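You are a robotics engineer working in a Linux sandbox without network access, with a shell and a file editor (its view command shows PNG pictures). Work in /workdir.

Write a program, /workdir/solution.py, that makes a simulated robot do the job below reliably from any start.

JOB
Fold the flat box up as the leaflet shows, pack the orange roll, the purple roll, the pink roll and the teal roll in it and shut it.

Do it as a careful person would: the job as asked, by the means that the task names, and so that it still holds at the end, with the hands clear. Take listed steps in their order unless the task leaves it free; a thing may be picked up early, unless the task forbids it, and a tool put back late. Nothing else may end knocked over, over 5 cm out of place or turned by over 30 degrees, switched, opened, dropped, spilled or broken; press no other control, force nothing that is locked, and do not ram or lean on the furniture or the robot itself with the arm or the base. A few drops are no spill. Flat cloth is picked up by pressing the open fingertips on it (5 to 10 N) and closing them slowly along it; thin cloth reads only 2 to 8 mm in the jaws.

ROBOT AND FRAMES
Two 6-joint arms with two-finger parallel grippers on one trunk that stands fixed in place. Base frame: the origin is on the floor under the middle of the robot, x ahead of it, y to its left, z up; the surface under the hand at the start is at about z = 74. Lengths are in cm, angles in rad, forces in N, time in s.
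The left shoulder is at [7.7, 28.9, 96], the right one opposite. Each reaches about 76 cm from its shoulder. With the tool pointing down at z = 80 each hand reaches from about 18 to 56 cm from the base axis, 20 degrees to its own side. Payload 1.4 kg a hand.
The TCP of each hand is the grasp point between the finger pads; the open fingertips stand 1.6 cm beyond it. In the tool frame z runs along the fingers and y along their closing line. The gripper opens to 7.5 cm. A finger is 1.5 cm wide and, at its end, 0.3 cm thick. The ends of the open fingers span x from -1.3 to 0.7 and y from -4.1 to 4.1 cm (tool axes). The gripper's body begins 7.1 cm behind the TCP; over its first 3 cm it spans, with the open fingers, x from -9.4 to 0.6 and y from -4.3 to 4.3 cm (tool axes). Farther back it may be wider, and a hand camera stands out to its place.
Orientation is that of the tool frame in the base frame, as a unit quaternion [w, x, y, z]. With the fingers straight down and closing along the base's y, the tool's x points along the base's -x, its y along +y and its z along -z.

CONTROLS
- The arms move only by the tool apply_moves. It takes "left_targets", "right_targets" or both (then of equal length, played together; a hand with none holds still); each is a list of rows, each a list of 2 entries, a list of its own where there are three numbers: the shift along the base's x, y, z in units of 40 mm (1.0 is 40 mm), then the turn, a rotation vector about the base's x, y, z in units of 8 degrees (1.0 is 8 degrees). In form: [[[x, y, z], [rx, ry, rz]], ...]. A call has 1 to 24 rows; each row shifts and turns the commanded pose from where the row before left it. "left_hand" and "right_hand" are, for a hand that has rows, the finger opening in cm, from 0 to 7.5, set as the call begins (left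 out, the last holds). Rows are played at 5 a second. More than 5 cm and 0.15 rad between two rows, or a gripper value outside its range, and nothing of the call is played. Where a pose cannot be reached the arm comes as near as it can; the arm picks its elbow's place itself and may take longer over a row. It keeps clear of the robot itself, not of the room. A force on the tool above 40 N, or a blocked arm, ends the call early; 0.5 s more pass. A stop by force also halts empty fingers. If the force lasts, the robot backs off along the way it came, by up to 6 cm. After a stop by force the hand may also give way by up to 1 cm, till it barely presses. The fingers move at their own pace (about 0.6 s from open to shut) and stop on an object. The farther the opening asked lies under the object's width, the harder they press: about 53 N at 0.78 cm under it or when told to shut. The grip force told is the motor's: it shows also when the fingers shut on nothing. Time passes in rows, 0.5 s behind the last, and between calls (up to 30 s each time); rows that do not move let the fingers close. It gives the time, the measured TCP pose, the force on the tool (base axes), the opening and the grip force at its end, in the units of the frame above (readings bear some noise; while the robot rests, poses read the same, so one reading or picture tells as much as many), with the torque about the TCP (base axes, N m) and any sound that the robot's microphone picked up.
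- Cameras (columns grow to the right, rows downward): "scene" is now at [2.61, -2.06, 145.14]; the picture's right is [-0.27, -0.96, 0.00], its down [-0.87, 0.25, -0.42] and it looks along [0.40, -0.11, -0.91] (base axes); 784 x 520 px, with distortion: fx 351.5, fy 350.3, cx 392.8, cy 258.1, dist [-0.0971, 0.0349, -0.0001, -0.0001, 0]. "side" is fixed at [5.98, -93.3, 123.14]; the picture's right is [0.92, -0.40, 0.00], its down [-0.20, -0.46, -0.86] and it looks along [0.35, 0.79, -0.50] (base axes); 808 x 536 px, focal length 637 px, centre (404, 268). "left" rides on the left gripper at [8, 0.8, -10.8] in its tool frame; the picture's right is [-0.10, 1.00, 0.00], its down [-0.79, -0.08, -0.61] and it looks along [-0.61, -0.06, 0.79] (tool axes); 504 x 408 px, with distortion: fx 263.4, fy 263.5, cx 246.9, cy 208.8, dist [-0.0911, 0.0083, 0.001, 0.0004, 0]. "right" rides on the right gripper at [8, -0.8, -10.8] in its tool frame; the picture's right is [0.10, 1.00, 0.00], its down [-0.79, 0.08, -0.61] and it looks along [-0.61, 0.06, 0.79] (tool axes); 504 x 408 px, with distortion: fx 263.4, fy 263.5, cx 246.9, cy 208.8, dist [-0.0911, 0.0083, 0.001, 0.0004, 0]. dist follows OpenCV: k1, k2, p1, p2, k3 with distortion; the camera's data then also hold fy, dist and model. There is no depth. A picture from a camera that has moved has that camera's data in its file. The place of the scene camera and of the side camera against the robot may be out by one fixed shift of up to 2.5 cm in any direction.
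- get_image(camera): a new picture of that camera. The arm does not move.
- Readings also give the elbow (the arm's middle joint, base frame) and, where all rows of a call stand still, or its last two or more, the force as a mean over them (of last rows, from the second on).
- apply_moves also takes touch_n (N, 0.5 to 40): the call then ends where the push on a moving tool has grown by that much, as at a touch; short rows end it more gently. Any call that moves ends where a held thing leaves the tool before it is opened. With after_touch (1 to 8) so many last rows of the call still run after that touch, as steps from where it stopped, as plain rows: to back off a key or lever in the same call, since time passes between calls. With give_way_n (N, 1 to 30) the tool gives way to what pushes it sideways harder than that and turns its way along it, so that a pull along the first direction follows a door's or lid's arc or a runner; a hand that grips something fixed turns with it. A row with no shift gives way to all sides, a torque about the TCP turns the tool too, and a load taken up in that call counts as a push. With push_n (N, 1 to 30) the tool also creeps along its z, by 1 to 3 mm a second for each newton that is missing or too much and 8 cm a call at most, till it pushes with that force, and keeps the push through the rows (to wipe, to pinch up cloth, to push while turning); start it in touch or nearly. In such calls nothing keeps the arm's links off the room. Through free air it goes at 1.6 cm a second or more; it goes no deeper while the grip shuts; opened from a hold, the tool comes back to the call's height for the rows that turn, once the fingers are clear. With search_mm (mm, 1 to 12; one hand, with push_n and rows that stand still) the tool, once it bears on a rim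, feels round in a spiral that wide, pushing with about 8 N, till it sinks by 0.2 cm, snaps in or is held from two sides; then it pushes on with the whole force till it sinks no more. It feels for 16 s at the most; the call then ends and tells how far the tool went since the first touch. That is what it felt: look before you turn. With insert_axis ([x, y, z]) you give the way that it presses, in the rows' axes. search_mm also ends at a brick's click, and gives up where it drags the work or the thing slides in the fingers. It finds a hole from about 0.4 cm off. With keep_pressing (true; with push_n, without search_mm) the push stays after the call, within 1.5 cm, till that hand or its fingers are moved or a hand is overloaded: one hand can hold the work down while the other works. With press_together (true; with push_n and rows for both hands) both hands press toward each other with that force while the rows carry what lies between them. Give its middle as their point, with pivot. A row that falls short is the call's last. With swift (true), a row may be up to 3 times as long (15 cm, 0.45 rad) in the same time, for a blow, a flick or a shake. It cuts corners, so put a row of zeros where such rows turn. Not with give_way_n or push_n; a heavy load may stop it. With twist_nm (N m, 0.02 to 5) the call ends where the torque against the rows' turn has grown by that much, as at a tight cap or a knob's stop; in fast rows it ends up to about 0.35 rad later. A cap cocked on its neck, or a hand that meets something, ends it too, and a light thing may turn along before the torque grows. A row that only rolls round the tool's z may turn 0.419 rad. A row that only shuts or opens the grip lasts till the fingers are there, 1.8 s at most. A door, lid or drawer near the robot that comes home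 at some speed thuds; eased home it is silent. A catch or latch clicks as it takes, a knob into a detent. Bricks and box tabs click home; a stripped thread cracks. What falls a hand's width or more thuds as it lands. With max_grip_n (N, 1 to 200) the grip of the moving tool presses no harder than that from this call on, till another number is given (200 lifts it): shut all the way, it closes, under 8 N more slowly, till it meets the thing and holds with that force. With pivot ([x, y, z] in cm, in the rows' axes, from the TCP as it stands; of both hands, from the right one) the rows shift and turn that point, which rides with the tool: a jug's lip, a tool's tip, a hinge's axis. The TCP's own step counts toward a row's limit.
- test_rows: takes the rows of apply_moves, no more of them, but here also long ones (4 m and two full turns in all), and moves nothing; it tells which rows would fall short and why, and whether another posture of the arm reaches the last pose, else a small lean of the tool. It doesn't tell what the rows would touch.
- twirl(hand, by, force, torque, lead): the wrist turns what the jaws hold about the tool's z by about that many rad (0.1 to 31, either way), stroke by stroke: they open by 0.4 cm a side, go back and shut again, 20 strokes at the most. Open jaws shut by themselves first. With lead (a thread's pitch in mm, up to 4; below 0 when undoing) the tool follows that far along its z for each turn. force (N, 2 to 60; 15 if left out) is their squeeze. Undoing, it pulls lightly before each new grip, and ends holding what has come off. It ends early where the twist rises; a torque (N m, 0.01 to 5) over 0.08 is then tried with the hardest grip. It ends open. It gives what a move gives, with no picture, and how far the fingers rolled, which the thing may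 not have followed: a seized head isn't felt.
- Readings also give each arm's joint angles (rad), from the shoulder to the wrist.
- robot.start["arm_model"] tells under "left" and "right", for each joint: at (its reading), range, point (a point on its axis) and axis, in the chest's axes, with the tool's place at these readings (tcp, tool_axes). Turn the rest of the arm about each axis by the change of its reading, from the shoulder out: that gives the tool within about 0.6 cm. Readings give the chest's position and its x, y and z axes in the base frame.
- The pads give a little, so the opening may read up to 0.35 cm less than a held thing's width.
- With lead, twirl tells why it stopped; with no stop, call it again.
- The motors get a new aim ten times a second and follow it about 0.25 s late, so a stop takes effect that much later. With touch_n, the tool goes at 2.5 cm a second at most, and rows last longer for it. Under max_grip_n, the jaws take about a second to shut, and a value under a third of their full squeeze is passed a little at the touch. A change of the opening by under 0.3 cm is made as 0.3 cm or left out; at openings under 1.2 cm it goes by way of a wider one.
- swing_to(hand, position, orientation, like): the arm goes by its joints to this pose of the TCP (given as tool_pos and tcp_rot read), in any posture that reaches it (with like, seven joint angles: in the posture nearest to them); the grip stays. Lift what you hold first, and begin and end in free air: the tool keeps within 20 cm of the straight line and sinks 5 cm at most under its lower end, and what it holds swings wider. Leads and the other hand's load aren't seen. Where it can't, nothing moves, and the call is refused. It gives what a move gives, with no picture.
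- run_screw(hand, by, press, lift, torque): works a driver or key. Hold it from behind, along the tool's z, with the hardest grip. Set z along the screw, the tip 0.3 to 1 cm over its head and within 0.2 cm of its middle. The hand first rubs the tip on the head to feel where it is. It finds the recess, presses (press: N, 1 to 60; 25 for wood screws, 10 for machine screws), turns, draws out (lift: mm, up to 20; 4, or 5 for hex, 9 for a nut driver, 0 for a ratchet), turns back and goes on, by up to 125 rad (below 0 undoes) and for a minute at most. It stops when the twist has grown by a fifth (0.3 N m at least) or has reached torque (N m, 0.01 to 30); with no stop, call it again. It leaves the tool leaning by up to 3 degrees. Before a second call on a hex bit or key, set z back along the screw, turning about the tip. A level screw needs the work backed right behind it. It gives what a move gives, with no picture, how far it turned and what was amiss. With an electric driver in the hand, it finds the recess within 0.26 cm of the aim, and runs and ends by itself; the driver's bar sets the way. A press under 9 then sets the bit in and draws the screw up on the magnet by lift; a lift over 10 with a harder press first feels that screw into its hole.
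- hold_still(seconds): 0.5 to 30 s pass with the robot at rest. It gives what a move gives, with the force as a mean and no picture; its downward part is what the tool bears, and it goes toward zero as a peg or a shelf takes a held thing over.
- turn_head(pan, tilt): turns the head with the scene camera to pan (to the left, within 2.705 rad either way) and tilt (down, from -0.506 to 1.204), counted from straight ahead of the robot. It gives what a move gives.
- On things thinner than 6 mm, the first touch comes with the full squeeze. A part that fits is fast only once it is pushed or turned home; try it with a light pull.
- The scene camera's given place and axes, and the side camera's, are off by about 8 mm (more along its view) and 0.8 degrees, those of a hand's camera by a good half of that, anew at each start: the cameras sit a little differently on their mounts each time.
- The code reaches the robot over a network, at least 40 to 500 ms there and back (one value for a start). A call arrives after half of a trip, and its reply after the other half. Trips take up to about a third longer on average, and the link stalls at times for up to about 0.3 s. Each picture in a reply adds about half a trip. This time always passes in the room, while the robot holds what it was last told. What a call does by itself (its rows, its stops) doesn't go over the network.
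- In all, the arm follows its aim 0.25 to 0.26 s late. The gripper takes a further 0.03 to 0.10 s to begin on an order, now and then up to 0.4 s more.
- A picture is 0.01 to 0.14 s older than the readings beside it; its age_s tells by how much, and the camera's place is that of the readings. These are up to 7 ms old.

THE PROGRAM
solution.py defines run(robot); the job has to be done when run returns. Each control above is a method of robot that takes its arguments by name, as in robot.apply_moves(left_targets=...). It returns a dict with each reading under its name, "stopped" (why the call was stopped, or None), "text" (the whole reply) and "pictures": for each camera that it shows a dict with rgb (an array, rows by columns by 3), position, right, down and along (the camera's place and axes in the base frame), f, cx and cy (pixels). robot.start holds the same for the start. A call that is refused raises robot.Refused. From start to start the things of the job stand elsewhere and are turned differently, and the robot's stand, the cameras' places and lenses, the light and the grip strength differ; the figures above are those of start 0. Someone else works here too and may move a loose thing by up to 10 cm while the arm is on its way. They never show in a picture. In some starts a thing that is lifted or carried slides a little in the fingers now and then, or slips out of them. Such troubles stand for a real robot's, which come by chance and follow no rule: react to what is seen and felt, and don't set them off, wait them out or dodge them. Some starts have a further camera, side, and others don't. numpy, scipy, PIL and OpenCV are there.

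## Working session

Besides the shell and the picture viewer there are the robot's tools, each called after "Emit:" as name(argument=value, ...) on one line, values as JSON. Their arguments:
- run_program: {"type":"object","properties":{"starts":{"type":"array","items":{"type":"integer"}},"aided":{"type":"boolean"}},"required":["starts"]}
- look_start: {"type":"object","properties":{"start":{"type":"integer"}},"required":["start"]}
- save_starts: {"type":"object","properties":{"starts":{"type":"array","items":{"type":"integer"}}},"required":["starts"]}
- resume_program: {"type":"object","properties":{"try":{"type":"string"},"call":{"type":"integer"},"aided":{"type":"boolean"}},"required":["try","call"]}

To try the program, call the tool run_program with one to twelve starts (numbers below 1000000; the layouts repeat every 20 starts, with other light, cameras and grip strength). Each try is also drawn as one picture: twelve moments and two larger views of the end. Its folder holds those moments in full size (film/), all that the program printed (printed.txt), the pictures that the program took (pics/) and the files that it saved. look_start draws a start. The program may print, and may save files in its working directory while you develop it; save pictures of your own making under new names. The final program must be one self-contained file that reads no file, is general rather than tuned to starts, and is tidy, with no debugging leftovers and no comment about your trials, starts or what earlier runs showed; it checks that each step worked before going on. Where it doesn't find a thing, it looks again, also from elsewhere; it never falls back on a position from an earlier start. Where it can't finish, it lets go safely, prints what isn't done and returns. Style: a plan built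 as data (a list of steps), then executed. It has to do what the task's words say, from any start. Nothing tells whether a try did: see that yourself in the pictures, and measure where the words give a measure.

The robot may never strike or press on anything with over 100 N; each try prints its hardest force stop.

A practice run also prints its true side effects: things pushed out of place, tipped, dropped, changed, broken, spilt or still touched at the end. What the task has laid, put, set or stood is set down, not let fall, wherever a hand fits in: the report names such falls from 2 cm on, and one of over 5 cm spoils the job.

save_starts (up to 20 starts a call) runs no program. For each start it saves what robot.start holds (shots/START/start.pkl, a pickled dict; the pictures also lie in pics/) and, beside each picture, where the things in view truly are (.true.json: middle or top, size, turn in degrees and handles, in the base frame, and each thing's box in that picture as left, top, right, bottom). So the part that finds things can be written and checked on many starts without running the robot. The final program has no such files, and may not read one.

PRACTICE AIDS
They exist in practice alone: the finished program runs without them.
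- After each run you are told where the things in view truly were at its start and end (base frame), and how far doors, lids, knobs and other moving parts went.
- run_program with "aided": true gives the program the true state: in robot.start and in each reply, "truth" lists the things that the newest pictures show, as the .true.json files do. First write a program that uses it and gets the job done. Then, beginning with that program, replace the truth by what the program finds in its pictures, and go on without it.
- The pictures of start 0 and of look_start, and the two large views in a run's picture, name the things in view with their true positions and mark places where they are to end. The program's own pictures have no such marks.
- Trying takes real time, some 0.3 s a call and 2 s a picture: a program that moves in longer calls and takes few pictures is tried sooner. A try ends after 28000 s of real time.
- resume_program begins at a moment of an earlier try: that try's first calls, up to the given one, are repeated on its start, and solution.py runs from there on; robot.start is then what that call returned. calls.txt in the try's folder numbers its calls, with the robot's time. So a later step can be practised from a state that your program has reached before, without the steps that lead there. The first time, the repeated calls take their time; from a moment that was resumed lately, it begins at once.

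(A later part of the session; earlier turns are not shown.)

```bash
cd /workdir && cat src/a_geom.py src/b_vision.py
```

```text
import copy

import cv2
import numpy as np
from scipy.spatial.transform import Rotation

# ---------------------------------------------------------------- geometry
# Lengths are in cm. Hinge angles and leans are in degrees, joint angles in radians.

TABLE = 74.0
X, Y, UP = np.eye(3)
HANDS = ("left", "right")


class Failed(Exception):
    """A step did not work."""


def vec(*values):
    return np.array(values, float)


def unit(v):
    return v / (np.linalg.norm(v, axis=-1, keepdims=True) + 1e-12)


def sin(degrees):
    return np.sin(np.radians(degrees))


def cos(degrees):
    return np.cos(np.radians(degrees))


def turn(axis, degrees):
    return cv2.Rodrigues(np.asarray(axis, float) * np.radians(degrees))[0]


def rotation_vector(R):
    return Rotation.from_matrix(R).as_rotvec()


def about(k, radians):
    """Rotations about base axis k, for an array of angles."""
    i, j = (k + 1) % 3, (k + 2) % 3
    R = np.zeros(np.shape(radians) + (3, 3))
    R[..., k, k] = 1
    R[..., i, i] = R[..., j, j] = np.cos(radians)
    R[..., j, i] = np.sin(radians)
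    R[..., i, j] = -R[..., j, i]
    return R


def between(a, b, t):
    """The pose a share t of the way from pose a to pose b."""
    return a[0] + (b[0] - a[0]) * t, cv2.Rodrigues(rotation_vector(b[1] @ a[1].T) * t)[0] @ a[1]


# ---------------------------------------------------------------- the arms' shape

SHOULDER, UPPER_ARM, FOREARM, WRIST = vec(2, 0, 0), vec(0, 0, 26.4), vec(24.5, 0, 6), vec(7.4, 0, 0)
WRIST_TO_TCP = vec(4.4, 0, 16.63)
TOOL_AT_ZERO = np.array([[0, 0, 1.0], [0, 1, 0], [-1, 0, 0]])
LOWEST = vec(-2.58, -1.536, -1.536, -1.536, -1.536, -2.059)
HIGHEST = vec(2.58, 2.059, 1.483, 1.536, 1.536, 2.059)
TIP = 1.8
WIDE = 7.4

# Balls (x, y, z, radius; tool axes) that cover a finger, counted from its pad, and the rest of the hand.
FINGER_BALLS = np.array([(x, y, z, r) for xs, y, z, r in (
    ((0,), .2, 1.0, .8), ((-.3, -1.6), .3, -.3, 1.0), ((-.4, -2.1, -3.5), .5, -2.0, 1.25),
    ((-.6, -3, -5.2), .9, -3.9, 1.5), ((-.7, -3.2, -5.7, -8), 1.2, -5.9, 1.7)) for x in xs])
HAND_BALLS = np.array([(x, y, -8.3, 2.4) for x in (-1.4, -4.4, -7.4) for y in (-2.4, 2.4)]
                      + [(-4.4, 0, z, 3.3) for z in (-10.5, -13.5, -16.5)]
                      + [(1, 0, -12.3, 1.5), (3.5, 0, -12.3, 1.5), (6, 0, -12.3, 1.5), (8.6, 0, -12.1, 2.4)])
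LINK_RADII = vec(4.2, 4.2, 4.2, 4.2, 4.2, 4.2, 4.2, 4.2, 4.6, 5.4, 4.4)
UPPER_BALLS = slice(2 * len(FINGER_BALLS), 2 * len(FINGER_BALLS) + 4)


class Linkage:
    """Kinematics of one arm. Joints are counted from the pose with the upper arm up and the hand ahead."""

    def __init__(self, base):
        self.base = base

    def frames(self, q):
        """Joint places, joint axes and the tool's pose."""
        yaw = about(2, q[..., 0])
        upper, fore, pitch = (yaw @ about(1, q[..., 1:n].sum(-1)) for n in (2, 3, 4))
        R = pitch @ about(2, q[..., 4]) @ about(0, q[..., 5]) @ TOOL_AT_ZERO
        shoulder = self.base + yaw @ SHOULDER
        elbow = shoulder + upper @ UPPER_ARM
        bend = elbow + fore @ FOREARM
        wrist = bend + pitch @ WRIST
        places = np.stack([self.base + 0 * wrist, shoulder, elbow, bend, wrist, wrist], -2)
        axes = np.stack([yaw[..., 2], yaw[..., 1], yaw[..., 1], yaw[..., 1], pitch[..., 2], R[..., 2]], -2)
        return places, axes, wrist + R @ WRIST_TO_TCP, R

    def pose(self, q):
        return self.frames(q)[2:]

    def jacobian(self, q, point=None):
        places, axes, p, _ = self.frames(q)
        return np.vstack([np.cross(axes, (p if point is None else point) - places).T, axes.T])

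    def joints(self, p, R):
        """The joints for a pose; NaN beyond the arm's length."""
        w = p - R @ WRIST_TO_TCP - self.base
        yaw = np.arctan2(w[..., 1], w[..., 0])
        M = about(2, -yaw) @ R @ TOOL_AT_ZERO.T
        pitch = np.arctan2(-M[..., 2, 0], M[..., 0, 0])
        out = np.hypot(w[..., 0], w[..., 1]) - SHOULDER[0] - WRIST[0] * np.cos(pitch)
        up = w[..., 2] + WRIST[0] * np.sin(pitch)
        a, b = UPPER_ARM[2], np.linalg.norm(FOREARM)
        c = (out ** 2 + up ** 2 - a * a - b * b) / (2 * a * b)
        bend = np.arccos(np.where(np.abs(c) < 1, c, np.nan))
        shoulder = np.arctan2(out, up) - np.arctan2(b * np.sin(bend), a + b * np.cos(bend))
        elbow = bend - np.arctan2(FOREARM[0], FOREARM[2])
        return np.stack([yaw, shoulder, elbow, pitch - shoulder - elbow,
                         np.arcsin(np.clip(M[..., 1, 0], -1, 1)), np.arctan2(-M[..., 1, 2], M[..., 1, 1])], -1)

    def balls(self, q, opening):
        """Centres and radii of balls that cover the arm: the fingers first, the camera last."""
        places, axes, p, R = self.frames(q)
        shoulder, elbow, bend, wrist = (places[..., k, :] for k in (1, 2, 3, 4))
        crook = elbow + about(2, q[..., 0]) @ about(1, q[..., 1] + q[..., 2]) @ vec(3, 0, 5.5)
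        links = [shoulder + (elbow - shoulder) * t for t in (0, .25, .5, .75, 1)]
        links += [crook + (bend - crook) * t for t in (0, .25, .5, .75, 1)] + [wrist + 6.8 * axes[..., 4, :]]
        finger = FINGER_BALLS + [0, opening / 2, 0, 0]
        hand = np.vstack([finger, finger * [1, -1, 1, 1], HAND_BALLS])
        on_hand = p[..., None, :] + hand[:, :3] @ np.swapaxes(R, -1, -2)
        n = 2 * len(finger)
        centres = np.concatenate([on_hand[..., :n, :], np.stack(links, -2), on_hand[..., n:, :]], -2)
        return centres, np.r_[hand[:n, 3], LINK_RADII, hand[n:, 3]]


# ---------------------------------------------------------------- the box's shape
# Box axes: the origin is in the middle of the base, on the table; y points to the front wall,
# x to the side that is called far.

HALF = 0.15


def mirrored(outline):
    return [(-x, y) for x, y in outline[::-1]]


SIDE = [(8.15, -8.3), (12.07, -8.3), (12.07, 8.3), (8.15, 8.3)]
FRONT_EAR = [(8.38, 8.3), (11.9, 8.3), (11.9, 11.45), (10.95, 13.3), (8.38, 13.3)]
BACK_EAR = [(8.38, -12.9), (10.95, -12.9), (11.9, -11.1), (11.9, -8.3), (8.38, -8.3)]
WING = [(7.7, -28.25), (10.8, -27.05), (10.8, -16.5), (10.3, -15.4), (9.4, -14.3), (8.5, -13.6), (7.7, -13.25)]
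SLOTS = [[(x, 7.85), (x + 3.6, 7.85), (x + 3.6, 8.2), (x, 8.2)] for x in (-6.3, 2.7)]

# Each panel on the flat blank: its parent, the middle of its crease, the way it points from there,
# its outline (counter-clockwise) and which sides of that outline are cut edges.
PANELS = {
    "base": (None, None, None, [(-8.15, -8.66), (8.15, -8.66), (8.15, 8.67), (-8.15, 8.67)], ()),
    "far side": ("base", (8.15, 0), X, SIDE, (1,)),
    "near side": ("base", (-8.15, 0), -X, mirrored(SIDE), (1,)),
    "far front ear": ("far side", (10.15, 8.3), Y, FRONT_EAR, (1, 2, 3, 4)),
    "near front ear": ("near side", (-10.15, 8.3), Y, mirrored(FRONT_EAR), (0, 1, 2, 4)),
    "far back ear": ("far side", (10.15, -8.3), -Y, BACK_EAR, (0, 1, 2, 4)),
    "near back ear": ("near side", (-10.15, -8.3), -Y, mirrored(BACK_EAR), (1, 2, 3, 4)),
    "front wall": ("base", (0, 8.67), Y, [(-8.2, 8.67), (8.2, 8.67), (8.2, 12.56), (-8.2, 12.56)], (1, 3)),
    "wall top": ("front wall", (0, 12.56), Y, [(-7.85, 12.56), (7.85, 12.56), (7.85, 13.24), (-7.85, 13.24)], (1, 3)),
    "inner wall": ("wall top", (0, 13.24), Y, [(-7.85, 13.24), (7.85, 13.24), (7.55, 16.95), (-7.55, 16.95)], (1, 2, 3)),
    "back wall": ("base", (0, -8.66), -Y, [(-8.15, -12.58), (8.15, -12.58), (8.15, -8.66), (-8.15, -8.66)], (1, 3)),
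    "lid": ("back wall", (0, -12.58), -Y, [(-7.7, -28.85), (7.7, -28.85), (7.7, -12.58), (-7.7, -12.58)], ()),
    "far wing": ("lid", (7.7, -21.5), X, WING, (0, 1, 2, 3, 4, 5)),
    "near wing": ("lid", (-7.7, -21.5), -X, mirrored(WING), (0, 1, 2, 3, 4, 5)),
    "flap": ("lid", (0, -28.85), -Y, [(-6.05, -31.95), (6.05, -31.95), (7.2, -28.85), (-7.2, -28.85)], (0, 1, 3)),
}
NAMES = list(PANELS)


def family(name):
    """A panel and all that hang on it."""
    return [name] + [n for child in NAMES if PANELS[child][0] == name for n in family(child)]


def panel_planes():
    """Each panel as the planes (normal, offset) round it, its two faces first, and which of them are cut."""
    planes, cut = np.zeros((len(NAMES), 9, 4)), np.zeros((len(NAMES), 9), bool)
    planes[:] = (0, 0, 1, HALF)
    planes[:, 1] = (0, 0, -1, HALF)
    for k, name in enumerate(NAMES):
        outline = np.array(PANELS[name][3])
        along = unit(np.roll(outline, -1, 0) - outline)
        normal = np.c_[along[:, 1], -along[:, 0]]
        planes[k, 2:2 + len(outline)] = np.c_[normal, np.zeros(len(outline)), (normal * outline).sum(1)]
        cut[k, [2 + i for i in PANELS[name][4]]] = True
    return planes, cut


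def edge_points(step=0.4):
    """Points on both rims of all edges but the tabs', with their tangents and their panels' numbers."""
    edges = [(k, PANELS[n][3], i) for k, n in enumerate(NAMES) for i in range(len(PANELS[n][3]))]
    edges += [(0, slot[::-1], i) for slot in SLOTS for i in (0, 2)]
    points, tangents, owners = [], [], []
    for k, outline, i in edges:
        a, b = vec(*outline[i], 0), vec(*outline[(i + 1) % len(outline)], 0)
        length = np.linalg.norm(b - a)
        count = max(1, int((length - .4) / step))
        for t in (np.arange(count) + .5) / count * (length - .4) + .2:
            point = a + unit(b - a) * t
            for z in () if point[1] > 16.9 and 2.6 < abs(point[0]) < 6.4 else (HALF, -HALF):
                points.append(point + UP * z)
                tangents.append(unit(b - a))
                owners.append(k)
    return np.array(points), np.array(tangents), np.array(owners)


PLANES, CUT = panel_planes()
EDGE_POINTS, EDGE_TANGENTS, EDGE_OWNERS = edge_points()


class Box:
    """Where the box lies (x, y, heading) and how far each crease is folded."""

    def __init__(self, place, angles=None):
        self.place = np.array(place, float)
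        self.angles = dict(angles or {name: 0.0 for name in NAMES[1:]})
        self.R = turn(UP, self.place[2])
        self.origin = vec(*self.place[:2], TABLE)
        frames = {"base": (self.R, self.origin + UP * HALF)}
        for name in NAMES[1:]:
            parent, crease, way = PANELS[name][:3]
            R, shift = frames[parent]
            Q, crease = turn(np.cross(way, UP), self.angles[name]), vec(*crease, 0)
            frames[name] = R @ Q, shift + R @ (crease - Q @ crease)
        self.turns, self.shifts = (np.array([frames[n][i] for n in NAMES]) for i in (0, 1))

    def folded(self, changes):
        return Box(self.place, {**self.angles, **changes})

    def at(self, point):
        """A point in box axes, in the base frame."""
        return self.origin + np.asarray(point, float) @ self.R.T

    def on(self, name, point):
        """A point of a panel, given as on the flat blank, in the base frame."""
        k = NAMES.index(name)
        return self.shifts[k] + np.asarray(point, float) @ self.turns[k].T

    def crease(self, name):
        """The middle and the axis of a panel's crease."""
        _, middle, way = PANELS[name][:3]
        return self.on(name, vec(*middle, 0)), self.turns[NAMES.index(name)] @ np.cross(way, UP)

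    def planes(self):
        normals = PLANES[..., :3] @ self.turns.transpose(0, 2, 1)
        return normals, PLANES[..., 3] + (normals * self.shifts[:, None]).sum(-1)

    def distance(self, points):
        """About how far points are from the card."""
        normals, offsets = self.planes()
        out = (points @ normals.reshape(-1, 3).T).reshape(points.shape[:-1] + offsets.shape) - offsets
        return np.hypot(np.maximum(out[..., :2].max(-1), 0), np.maximum(out[..., 2:].max(-1), 0)).min(-1)

    def cast(self, eye, rays):
        """What rays meet (0 nothing, 1 a cut edge, 2 a face of the card) and how far away."""
        normals, offsets = self.planes()
        slope = (rays @ normals.reshape(-1, 3).T).reshape((-1,) + offsets.shape) + 1e-12
        t = (offsets - normals @ eye) / slope
        entry = np.where(slope < 0, t, -np.inf)
        depth = entry.max(-1)
        depth[(depth > np.where(slope > 0, t, np.inf).min(-1)) | (depth < 0)] = np.inf
        rows, first = np.arange(len(rays)), depth.argmin(1)
        depth, plane = depth[rows, first], entry[rows, first].argmax(1)
        kind = np.where(np.isinf(depth), 0, np.where(CUT[first, plane], 1, 2))
        spot = (eye + rays * np.where(kind > 0, depth, 0)[:, None] - self.origin) @ self.R
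        for slot in SLOTS:
            kind[(first == 0) & ((spot[:, :2] > slot[0]) & (spot[:, :2] < slot[2])).all(1)] = 1
        return kind, depth


# ---------------------------------------------------------------- pictures

def sample(image, pixels):
    """The image's values at pixels, which have two leading axes."""
    pixels = np.asarray(pixels, np.float32)
    return cv2.remap(image, pixels[..., 0], pixels[..., 1], cv2.INTER_LINEAR, borderMode=cv2.BORDER_REPLICATE)


class View:
    """A picture with its camera. Balls stand for the arms in it."""

    def __init__(self, picture):
        self.rgb = np.asarray(picture["rgb"])
        self.eye = np.array(picture["position"], float)
        self.R = Rotation.from_matrix(np.array([picture[k] for k in ("right", "down", "along")]).T).as_matrix()
        self.focal = vec(picture["f"], picture.get("fy", picture["f"]))
        self.centre = vec(picture["cx"], picture["cy"])
        self.lens = np.array(picture.get("dist", [0] * 5), float)
        self.size = np.array(self.rgb.shape[1::-1])
        self.balls = np.zeros((0, 3)), np.zeros(0)
        smooth = cv2.GaussianBlur(self.rgb.astype(np.float32), (0, 0), .7)
        self.brown, self.light = smooth[..., 0] - smooth[..., 2], smooth.mean(-1)

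    def shift(self, change):
        self.eye = self.eye + change[:3]
        self.R = cv2.Rodrigues(np.array(change[3:6]))[0] @ self.R

    def project(self, points):
        q = (points - self.eye) @ self.R
        u = q[..., :2] / np.maximum(q[..., 2:], 1e-3)
        u = u * np.minimum(1, 1.7 / (np.linalg.norm(u, axis=-1, keepdims=True) + 1e-9))
        r = (u * u).sum(-1, keepdims=True)
        k1, k2, p1, p2, k3 = self.lens
        tilt = vec(p2, p1)
        return (u * (1 + r * (k1 + r * (k2 + r * k3)) + 2 * (u @ tilt)[..., None]) + r * tilt) * self.focal + self.centre

    def on_plane(self, pixels, z):
        K = np.array([[self.focal[0], 0, self.centre[0]], [0, self.focal[1], self.centre[1]], [0, 0, 1]])
        u = cv2.undistortPointsIter(np.array(pixels, float).reshape(-1, 1, 2), K, self.lens, None, None, (3, 30, 1e-7))
        rays = np.c_[u[:, 0], np.ones(len(u))] @ self.R.T
        return self.eye + rays * ((z - self.eye[2]) / rays[:, 2:])

    def sees(self, points, border=5):
        """Whether points are in the picture and not behind an arm."""
        pixels = self.project(points)
        rays, centres = unit(points - self.eye), self.balls[0] - self.eye
        along = rays @ centres.T
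        hidden = ((centres ** 2).sum(1) - along ** 2 < self.balls[1] ** 2) & (along > 0)
        hidden &= along - self.balls[1] < np.linalg.norm(points - self.eye, axis=1)[:, None]
        return (pixels > border).all(1) & (pixels < self.size - border - 1).all(1) & ~hidden.any(1)


# The outline of a finger as its camera sees it: x, distance beyond the pad, z (tool axes).
FINGER_BACK = np.array([(.55, .07, 1.56), (.55, .28, 1.56), (.55, .75, -1.1), (.55, 2.34, -4.9)])
FINGER_PAD = np.array([(.3, .07, 1.8), (-.7, .07, 1.73), (-1.4, .07, 1.07), (-4.2, .07, -3.07)])


def mount_shift(view, pose, opening):
    """How far a hand camera sits off its told place (tool axes), found from the fingers' outline."""
    points, tangents = [], []
    for side in (-1, 1):
        for line, way in ((FINGER_BACK, 1), (FINGER_PAD, -1)):
            line = (line + [0, opening / 2, 0]) * [1, side, 1]
            for a, b in zip(line, line[1:]):
                count = int(np.clip(np.linalg.norm(b - a) * 6, 2, 14))
                points += [a + (b - a) * (i + .5) / count for i in range(count)]
                tangents += [unit(b - a) * way * side] * count
    p, R = pose
    points, tangents = np.array(points) @ R.T + p, np.array(tangents) @ R.T
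    normals = unit(view.project(points + .05 * tangents) - view.project(points))[:, ::-1] * [1, -1]
    light = np.log(view.light + 40)
    best = np.zeros(3)
    for step, count, width in ((.17, 10, 3), (.05, 4, 1.5), (.02, 3, 1.2)):
        shifts = best + np.stack(np.meshgrid(*[np.arange(-count, count + 1) * step] * 3), -1).reshape(-1, 3)
        pixels = view.project(points - (shifts @ R.T)[:, None])
        rise = sample(light, pixels + normals * width) - sample(light, pixels - normals * width)
        best = shifts[np.clip(rise, -.2, .4).mean(1).argmax()]
    steps = np.arange(-3, 3.1, .25)
    for _ in range(2):
        pixels = view.project(points - R @ best)
        rise = np.maximum(np.diff(sample(view.light, pixels[:, None] + normals[:, None] * steps[:, None])), 1e-3) ** 2
        offsets = (rise * (steps[1:] - .125)).sum(1) / rise.sum(1)
        J = ((view.project(points - R @ best - .01 * R.T[:, None]) - pixels) * normals).sum(-1).T / .01
        weight = 1 / (1 + (offsets / .7) ** 2)
        best = best + np.linalg.solve((J.T * weight) @ J, (J.T * weight) @ offsets)
    return best


def card_edges(view, box, names=NAMES):
    """Points where the card's brown should end in the picture, the pixel ways out of it, and their panels."""
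    pick = np.isin(EDGE_OWNERS, [NAMES.index(n) for n in names])
    owners = EDGE_OWNERS[pick]
    points = np.einsum("nij,nj->ni", box.turns[owners], EDGE_POINTS[pick]) + box.shifts[owners]
    tangents = np.einsum("nij,nj->ni", box.turns[owners], EDGE_TANGENTS[pick])
    seen = view.sees(points)
    points, tangents, owners = points[seen], tangents[seen], owners[seen]
    depth = np.linalg.norm(points - view.eye, axis=1)
    across = unit(np.cross(tangents, points - view.eye)) * (depth / view.focal[0])[:, None]
    kinds, depths = box.cast(view.eye, unit(np.concatenate([points + k * across for k in (-1.6, -.3, .3, 1.6)]) - view.eye))
    face, depths = (kinds == 2).reshape(4, -1), depths.reshape(4, -1)
    good = (face[0] == face[1]) & (face[2] == face[3]) & (face[1] != face[2]) & (depths[1:3].min(0) > depth - .5)
    across *= np.where(face[0], 1, -1)[:, None]
    along = unit(view.project(points + .05 * tangents) - view.project(points))
    normals = along[:, ::-1] * [1, -1]
    normals *= np.sign(((view.project(points + across) - view.project(points)) * normals).sum(1))[:, None]
    return points[good], normals[good], owners[good]


def brown_drop(view, pixels, normals, width=1.5):
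    """How sharply the brown ends at pixels; about 0.3 at a clear edge."""
    inside, outside = pixels - normals * width, pixels + normals * width
    return (sample(view.brown, inside) - sample(view.brown, outside)) / (sample(view.light, inside) + 15)


def edge_offsets(view, points, normals, reach):
    """How many pixels from each point the brown really ends, and whether it does."""
    steps = np.arange(-reach, reach + .1, .5)
    pixels = view.project(points)[:, None] + normals[:, None] * steps[:, None]
    drop = brown_drop(view, pixels, normals[:, None])
    best = (np.minimum(drop, .25) + .2 * drop - .08 * (steps / reach) ** 2).argmax(1)
    weight = np.exp(-.5 * ((steps - steps[best, None]) / 1.2) ** 2) * np.maximum(drop, 1e-3) ** 3
    return (weight * steps).sum(1) / weight.sum(1), drop[np.arange(len(best)), best] > .07


def edge_score(view, box, names, slack=1.5):
    """Evidence for these panels' being as the box has them: edges found count for it, missing ones against."""
    points, normals, _ = card_edges(view, box, names)
    if not len(points):
        return 0.0
    pixels = view.project(points)[:, None] + normals[:, None] * vec(-slack, 0, slack)[:, None]
    drop = (brown_drop(view, pixels, normals[:, None]) * [.8, 1, .8]).max(1)
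    return float((np.clip(drop, 0, .2) / .2 - .3).sum())


class Fit:
    """A camera's pose against the box, and some creases, fitted to the card's edges.

    prior is the covariance of the camera's shift and turn; creases gives each free crease's spread.
    """

    def __init__(self, view, box, prior, creases, reaches, start=np.zeros(6), names=NAMES):
        self.view = view = copy.copy(view)
        view.shift(start)
        known = np.diag(np.r_[np.zeros(6), [1 / spread ** 2 for spread in creases.values()]])
        known[:6, :6] = np.linalg.inv(prior)
        total, information, self.agree, self.count = np.r_[start, np.zeros(len(creases))], known, 0, 0
        for reach in reaches:
            points, normals, owners = card_edges(view, box, names)
            if len(points) < 8:
                break
            offsets, found = edge_offsets(view, points, normals, reach)
            motions = [-axis + 0 * points for axis in np.eye(3)] + [-np.cross(axis, points - view.eye) for axis in np.eye(3)]
            for name in creases:
                middle, axis = box.crease(name)
                moved = np.isin(owners, [NAMES.index(n) for n in family(name)])
                motions.append(np.cross(axis, points - middle) * moved[:, None] * np.radians(1))
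            J = ((view.project(points + 1e-4 * np.array(motions)) - view.project(points)) * normals).sum(-1).T / 1e-4
            change = np.zeros(len(total))
            for scale in np.geomspace(reach, max(.7, reach / 6), 6):
                weight = found / (1 + ((offsets - J @ change) / scale) ** 2) ** 2 / (2.5 * scale) ** 2
                information = (J.T * weight) @ J + known
                change = np.linalg.solve(information, (J.T * weight) @ offsets - known @ total)
            total += change
            view.shift(change)
            box = box.folded({n: box.angles[n] + d for n, d in zip(creases, change[6:])})
            self.agree, self.count = int((found & (np.abs(offsets - J @ change) < 1.5)).sum()), len(points)
        self.box, self.change, spread = box, total[:6], np.linalg.inv(information)
        self.spread, self.spreads = spread[:6, :6], dict(zip(creases, np.sqrt(np.diag(spread)[6:])))
        self.score = edge_score(view, box, NAMES, 1) - self.change @ known[:6, :6] @ self.change

    @property
    def good(self):
        return self.agree >= max(30, .6 * self.count)


def best_fit(view, box, prior, loose, ranges):
    """The best of several fits. loose gives the spread of creases that are about known, ranges the span of the rest."""
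    pixels = view.focal[0] * np.sqrt(np.trace(prior[:3, :3]) / np.sum((view.eye - box.origin) ** 2) + np.trace(prior[3:, 3:]))
    reaches = [r for r in (40, 30, 20, 14, 9) if r < 2 * pixels] + [6, 4, 3]
    unsure = {n for name in ranges for n in family(name)}
    starts = [np.zeros(6)]
    if pixels > 12:
        starts += list(np.random.default_rng(0).multivariate_normal(np.zeros(6), prior, 5))
    sure = [n for n in NAMES if n not in unsure]
    fits = [Fit(view, box, prior, loose, reaches, start, names) for start in starts for names in ([sure, NAMES] if ranges else [sure])]
    best = max(fits, key=lambda fit: fit.score)
    free = {**loose, **{name: 8.0 for name in ranges}}
    for name in list(ranges) * min(2, len(ranges)):
        seed, angles = best, np.arange(ranges[name][0], ranges[name][1] + 1, 2.0)
        scores = np.array([edge_score(seed.view, seed.box.folded({name: a}), family(name)) for a in angles])
        peaks = [i for i in np.argsort(-scores) if scores[i] >= scores[max(0, i - 3):i + 4].max()]
        fits = [Fit(view, seed.box.folded({name: angles[i]}), prior, free, (6, 4, 3), seed.change) for i in peaks[:4]]
        best = max(fits, key=lambda fit: fit.score)
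    return best
```

```bash
cd /workdir && cat src/c_robot.py src/d_fold.py
```

```text
# ---------------------------------------------------------------- moving the arms

STIFFNESS = vec(8000, 8000, 8000, 1000, 1000, 1000)        # of the motors, N cm / rad
FLEX = vec(2, 2, 3, 10, 10, 10) * 1e-5                     # of what the motors do not read, rad / N cm
STICTION = vec(.005, -.003, .016, .0115, .014, .012)       # how far friction lets a joint trail, rad
STICTION_BY_REACH = vec(0, .00065, 0, 0, 0, 0)             # more of it for each cm that the wrist is out
SAG = vec(0, .0025, .005, 0, 0, 0)
PLATFORM = vec(-40, -42, 79), vec(16.6, 42, 86)             # corners of the plate that carries the arms
PARKED = {"left": vec(.2, -.3, .4, .9, 0, 0), "right": vec(-1, -.3, .4, .9, 0, 0)}
ERRORS = {"left": slice(3, 9), "right": slice(9, 15), "scene": slice(15, 21)}


class Stopped(Failed):
    """The robot ended a move early."""


def wrench(force, lever=(0, 0, 0)):
    """A force that acts at lever from the TCP."""
    return np.r_[force, np.cross(lever, force)]


def block_distance(points, low, high):
    return np.linalg.norm(np.maximum(np.maximum(low - points, points - high), 0), axis=-1)


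class Arm(Linkage):
    """One arm. Its true joints are the read ones plus an offset that the hand camera measures."""

    def __init__(self, name, start):
        points = np.array(start["arm_model"][name]["point"]) @ np.array(start["chest axes"]) + start["chest position"]
        super().__init__(vec(*points[0, :2], points[1, 2]))
        self.name = name
        self.offset = np.zeros(6)
        self.mounts = []
        self.unsure = False
        self.read(start)
        self.accept()
        (p, R), view = self.reading, View(start["pictures"][name])
        self.camera = R.T @ (view.eye - p), R.T @ view.R

    def read(self, reply):
        w, *xyz = reply[self.name + "_tcp_rot"]
        self.reading = vec(*reply[self.name + "_tool_pos"]), Rotation.from_quat([*xyz, w]).as_matrix()
        self.felt = vec(*reply[self.name + "_force"], *np.multiply(reply[self.name + "_torque"], 100))
        self.opening = reply[self.name + "_opening"]
        self.squeeze = reply[self.name + "_finger_force"]

    def accept(self):
        """Take the measured pose as the commanded one, as the robot does after a stop."""
        self.told = self.reading
        self.aim = self.joints(*self.reading)
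        self.slack, self.trim, self.load = np.zeros((3, 6))

    @property
    def q(self):
        q = self.joints(*self.reading) + self.offset
        torque = self.jacobian(q).T @ self.felt
        friction = 1.15 * self.stiction(q) * STIFFNESS
        return q + FLEX * (torque - np.clip(torque, -friction, friction))

    @property
    def now(self):
        return self.pose(self.q)

    @property
    def goal(self):
        return self.aim + self.offset

    def stiction(self, q):
        return STICTION + STICTION_BY_REACH * max(np.linalg.norm((self.frames(q)[0][4] - self.base)[:2]), 8)

    def margin(self, q):
        """How far joints are from their limits; negative where they cannot be reached."""
        q = q - self.offset
        return np.nan_to_num(np.minimum(q - LOWEST, HIGHEST - q).min(-1), nan=-1)

    def give(self, q, load):
        """How far the joints yield to a load that the hand exerts."""
        places, axes, p, _ = self.frames(q)
        return (np.cross(axes, p[..., None, :] - places) @ load[:3] + axes @ load[3:]) * (1 / STIFFNESS + FLEX)

    def command(self, q, load):
        """The pose to command so that the arm, for all its friction, gets to joints q and exerts load there."""
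        aim = q - self.offset
        self.slack = np.clip(self.slack + 400 * (aim - self.aim), -1, 1)
        self.aim, self.load = aim, load
        ahead = aim + self.slack * self.stiction(q) - SAG + self.trim + self.give(q, load)
        self.told = self.pose(np.clip(ahead, LOWEST + .004, HIGHEST - .004))
        return self.told


class Robot:
    """The two arms, and what is known of the things round them."""

    def __init__(self, api):
        self.api = api
        self.arms = {name: Arm(name, api.start) for name in HANDS}
        self.box = None
        self.leaflet = None
        self.bracing = None
        self.low_things = []
        self.scene_error = np.zeros(6)
        self.doubt = np.diag(np.r_[np.zeros(15), 1.5, 1.5, 1.5, .012, .012, .012] ** 2)
        for name, arm in self.arms.items():
            J = arm.jacobian(arm.q)[:3]
            self.doubt[ERRORS[name], ERRORS[name]] = np.linalg.inv(np.diag(np.radians([1.5, 3, 3, 4, 2.5, 2.5]) ** -2) + J.T @ J)

    def take(self, reply):
        for arm in self.arms.values():
            arm.read(reply)
        return reply

    def play(self, paths, grips=None, loads=None, squeeze=None, wait=0, **options):
        """Play joint paths, one row a point. A hand's load grows to the given one over the first rows."""
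        count = max(map(len, paths.values())) + wait
        poses = {}
        for name, path in paths.items():
            arm = self.arms[name]
            if arm.margin(np.array(path)).min() < -.03:
                raise Failed(f"the {name} arm cannot reach there")
        for name, path in paths.items():
            arm = self.arms[name]
            before, after = arm.load, (loads or {}).get(name, np.zeros(6))
            shares = np.minimum(1, np.arange(1, count + 1) / min(4, count))[:, None]
            ramp = after if np.ndim(after) == 2 else before + (after - before) * shares
            poses[name] = [arm.told] + [arm.command(path[min(i, len(path) - 1)], ramp[min(i, len(ramp) - 1)])
                                        for i in range(count)]
        rows = {name: [] for name in paths}
        for i in range(count):
            steps = {name: (p[i + 1][0] - p[i][0], rotation_vector(p[i + 1][1] @ p[i][1].T)) for name, p in poses.items()}
            parts = 1 + int(max(max(np.linalg.norm(a) / 4.5, np.linalg.norm(b) / .14) for a, b in steps.values()))
            for name, (a, b) in steps.items():
                rows[name] += [[list(a / 4 / parts), list(np.degrees(b) / 8 / parts)]] * parts
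        options.update({name + "_hand": float(np.clip(width, 0, 7.5)) for name, width in (grips or {}).items()})
        if squeeze:
            options["max_grip_n"] = squeeze
        for i in range(0, max(map(len, rows.values())), 24):
            reply = self.take(self.api.apply_moves(**{n + "_targets": r[i:i + 24] for n, r in rows.items()}, **options))
            trouble = reply["stopped"] or next((f"{k}: {v}" for k, v in reply.items() if "out of reach" in k), None)
            if trouble:
                for name, arm in self.arms.items():
                    if name in paths or name in trouble:
                        arm.accept()
                        arm.unsure = True
                raise Stopped(trouble)
        return reply

    def move(self, arm, *poses, step=1.5, swing=5, grip=None, load=None, **options):
        """Move one hand through poses on straight lines, by step cm or swing degrees a row at most."""
        path, last = [], arm.pose(arm.goal)
        for pose in poses or [last]:
            angle = np.degrees(np.linalg.norm(rotation_vector(pose[1] @ last[1].T)))
            count = max(1, int(np.ceil(max(np.linalg.norm(pose[0] - last[0]) / step, angle / swing))))
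            path += [arm.joints(*between(last, pose, (i + 1) / count)) for i in range(count)]
            last = pose
        return self.play({arm.name: path}, None if grip is None else {arm.name: grip},
                         None if load is None else {arm.name: load}, **options)

    def settle(self, arm, within=.12):
        """Trim the command until the free hand is where it was sent."""
        for _ in range(4):
            error = arm.goal - arm.q
            effects = arm.jacobian(arm.q, arm.now[0] + TIP * arm.now[1][:, 2]) * error * vec(1, 1, 1, 8, 8, 8)[:, None]
            if np.linalg.norm(effects.sum(1)) < within:
                return
            wrong = np.linalg.norm(effects, axis=0) > within / 2
            arm.trim = np.clip(arm.trim + error * (wrong & (arm.slack * np.sign(error) > .9)), -.03, .03)
            arm.slack = np.where(wrong, np.sign(error), arm.slack)
            self.move(arm, wait=1)

    def correct(self, arm):
        """Have the next moves push harder where a load has held the hand back."""
        arm.trim = np.clip(arm.trim + .7 * (arm.goal - arm.q), -.08, .08)

    def land(self, arm, pose, gap=.6):
        """Lower the hand in short steps until it touches; how much higher than pose it does."""
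        self.move(arm, lifted(pose, gap), step=.5, wait=1)
        for height in np.arange(gap - .2, -1.7, -.2):
            if arm.felt[2] > 5.5:
                p, R = arm.now
                return (p - pose[0] + TIP * (R - pose[1])[:, 2])[2]
            self.move(arm, lifted(pose, height), wait=1)
        raise Failed("the fingers found nothing to stand on")

    def other(self, arm):
        return self.arms["left" if arm.name == "right" else "right"]

    def clearance(self, arm, q, opening, box=None, touching=False, other=True, press=0):
        """How far the arm stays from everything at joints q. Touching fingers are not kept off card and table."""
        q = np.nan_to_num(q)
        centres, radii = arm.balls(q, opening)
        soft = centres[..., 2] - TABLE
        if box or self.box:
            soft = np.minimum(soft, (box or self.box).distance(centres))
        if touching:
            soft[..., :2 * len(FINGER_BALLS)] = np.inf
        as_told = arm.balls(q - arm.offset + arm.give(q, wrench(-1.2 * press * UP)), opening)[0]
        gaps = [soft, block_distance(centres, *PLATFORM) - .5, block_distance(as_told, *PLATFORM) - .5]
        own = np.linalg.norm(centres[..., None, :] - centres[..., None, UPPER_BALLS, :], axis=-1).min(-1) - 6.5
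        own[..., UPPER_BALLS.start:UPPER_BALLS.stop + 7] = np.inf
        gaps.append(own)
        if self.leaflet is not None:
            gaps.append((centres - self.leaflet[0]) @ self.leaflet[1])
        for middle, radius, top in self.low_things:
            out = np.maximum(np.linalg.norm(centres[..., :2] - middle[:2], axis=-1) - radius, 0)
            gaps.append(np.hypot(out, np.maximum(centres[..., 2] - top, 0)))
        if other is not False:
            partner = self.other(arm)
            places, sizes = partner.balls(partner.goal[None] if other is True else other, partner.opening if other is True else WIDE)
            places, sizes = places.reshape(-1, 3), np.tile(sizes, len(places))
            squares = (centres ** 2).sum(-1)[..., None] + (places ** 2).sum(-1) - 2 * centres @ places.T
            gaps.append((np.sqrt(np.maximum(squares, 0)) - sizes).min(-1) - 2.7)
        return (np.min(gaps, 0) - radii).min(-1)

    def travel(self, arm, pose, grip=None):
        """Go to a pose through free air, round whatever is in the way."""
        start, end = arm.goal, arm.joints(*pose)
        if arm.margin(end) < 0:
            raise Failed(f"the {arm.name} arm cannot reach there")
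        width = max(arm.opening, grip or 0)

        def line(*stops):
            return np.concatenate([np.linspace(a, b, 2 + int(np.abs((b - a) * vec(55, 45, 40, 30, 28, 22)).max() / 2.5))[1:]
                                   for a, b in zip(stops, stops[1:])])

        def raised(q, by):
            p, R = arm.pose(q)
            options = [arm.joints(p + UP * by, turn(np.cross(p - arm.base, UP) / 45, lean) @ R) for lean in (0, 15, 30, 50)]
            return next((o for o in options if arm.margin(o) > 0), q)

        ends = self.clearance(arm, np.array([start, end]), width)
        routes = [()] + [(raised(start, a), raised(end, b)) for a, b in ((4, 4), (9, 9), (3, 14), (14, 3), (18, 18))]
        random = np.random.default_rng(0)
        for _ in range(150):
            via = np.clip(raised((start + end) / 2, 8) + random.normal(0, .4, 6), LOWEST + .1, HIGHEST - .1)
            routes.append((raised(start, random.uniform(0, 14)), via, raised(end, random.uniform(0, 14))))
        best = -np.inf, None
        for route in routes:
            path = line(start, *route, end)
            steps = np.arange(1, len(path) + 1)
            wanted = np.minimum(2.5, np.minimum(ends[0] - .2 + .2 * steps, ends[1] - .4 + .2 * steps[::-1]))
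            spare = (self.clearance(arm, path, width) - wanted).min()
            best = max(best, (spare, path), key=lambda pair: pair[0])
            if spare >= 0:
                break
        if best[0] < -1.5:
            raise Failed(f"no free way for the {arm.name} hand")
        arm.trim = np.zeros(6)
        self.play({arm.name: best[1]}, None if grip is None else {arm.name: grip}, wait=2)
        if arm.unsure:
            *xyz, w = Rotation.from_matrix(arm.told[1]).as_quat()
            self.take(self.api.swing_to(hand=arm.name, position=list(arm.told[0]), orientation=[w, *xyz]))
            arm.unsure = False

    def park(self, arm):
        self.travel(arm, arm.pose(PARKED[arm.name]), WIDE)

    def make_way(self, arm, poses):
        """Park the other hand if it is near any of these poses."""
        partner = self.other(arm)
        q = arm.joints(np.array([p for p, _ in poses]), np.array([R for _, R in poses]))
        centres = [each.balls(joints, WIDE)[0].reshape(-1, 3) for each, joints in ((arm, q), (partner, partner.goal))]
        if np.nanmin(np.linalg.norm(centres[0][:, None] - centres[1], axis=-1)) < 18:
            self.park(partner)

    # ------------------------------------------------------------ looking

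    def view(self, camera):
        """A new picture. A hand camera's pose is corrected by all that is known of its arm."""
        view = View(self.api.get_image(camera=camera)["pictures"][camera])
        if camera in self.arms:
            arm = self.arms[camera]
            place, axes = arm.camera
            arm.reading = placed(view.eye, view.R @ axes.T, place)
            if len(arm.mounts) < 5 and (arm.opening > 5 or not arm.mounts):
                arm.mounts.append(mount_shift(view, arm.reading, arm.opening))
            p, R = arm.now
            view.eye, view.R = p + R @ (place + np.median(arm.mounts, 0)), R @ axes
        else:
            view.shift(self.scene_error)
        balls = [[part[:-4 if name == camera else None] for part in arm.balls(arm.q, arm.opening)]
                 for name, arm in self.arms.items()]
        view.balls = np.vstack([b[0] for b in balls]), np.concatenate([b[1] for b in balls]) + .1
        return view

    def look(self, camera, ranges=None, slid=.6):
        """Measure the box with a camera, and with it that camera's own errors.

        ranges gives for each crease in doubt the span that its angle may lie in;
        slid is how far the box may have moved.
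        """
        view, box, ranges = self.view(camera), self.box, ranges or {}
        doubt = self.doubt + np.diag(np.r_[slid, slid, 3 * slid, np.zeros(18)] ** 2)
        link = np.zeros((6, 21))
        link[:, :3] = -np.array([[*X, 0, 0, 0], [*Y, 0, 0, 0], np.radians([*np.cross(UP, view.eye - box.origin), *UP])]).T
        arm = self.arms.get(camera)
        link[:, ERRORS[camera]] = arm.jacobian(arm.q, view.eye) if arm else np.eye(6)
        prior = link @ doubt @ link.T + np.diag(vec(.15, .15, .15, .007, .007, .007) ** 2)
        loose = {name: 3.0 for name in NAMES[1:] if box.angles[name] and name not in ranges}
        fit = best_fit(view, box, prior, loose if arm else {}, ranges)
        self.seen = fit
        if not fit.good:
            raise Failed("the box is not seen where it should be")
        gain = doubt @ link.T @ np.linalg.inv(prior)
        change = gain @ fit.change
        self.doubt = doubt - gain @ (prior - fit.spread) @ gain.T
        for name, each in self.arms.items():
            each.offset = each.offset + change[ERRORS[name]]
        self.scene_error = self.scene_error + change[ERRORS["scene"]]
        self.box = Box(box.place + change[:3], fit.box.angles)
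        return fit


# ---------------------------------------------------------------- placing a hand

def tool(line, roll=0, lean=0, flip=1):
    """Fingers down and closing along the level way line. roll lifts the finger on that side,
    lean swings the fingers to the left of line, and flip = -1 puts the camera on the other side."""
    y = line * flip
    return turn(np.cross(line, UP), roll) @ turn(line, lean) @ np.c_[np.cross(UP, y), y, -UP]


def placed(point, R, tip=(0, 0, TIP)):
    """The pose that brings a point of the tool to a point in the room."""
    return point - R @ np.asarray(tip, float), R


def lifted(pose, by):
    return pose[0] + UP * by, pose[1]


def merit(robot, arm, poses, opening=WIDE, **options):
    """How well the arm takes all these poses: negative if one is out of reach or not clear."""
    q = arm.joints(np.array([p for p, _ in poses]), np.array([R for _, R in poses]))
    margin = arm.margin(q).min()
    if margin < 0 or np.abs(np.diff(q[:, 5])).max(initial=0) > 2.5:
        return margin - 9
    return min(margin * 10 - .4, robot.clearance(arm, q, opening, touching=True, **options).min())


def choose(options, rate, what):
    """The option with the highest rating, which has to be positive."""
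    options = list(options)
    ratings = [rate(option) for option in options]
    if max(ratings) <= 0:
        raise Failed(f"no way to {what}")
    return options[int(np.argmax(ratings))]
```

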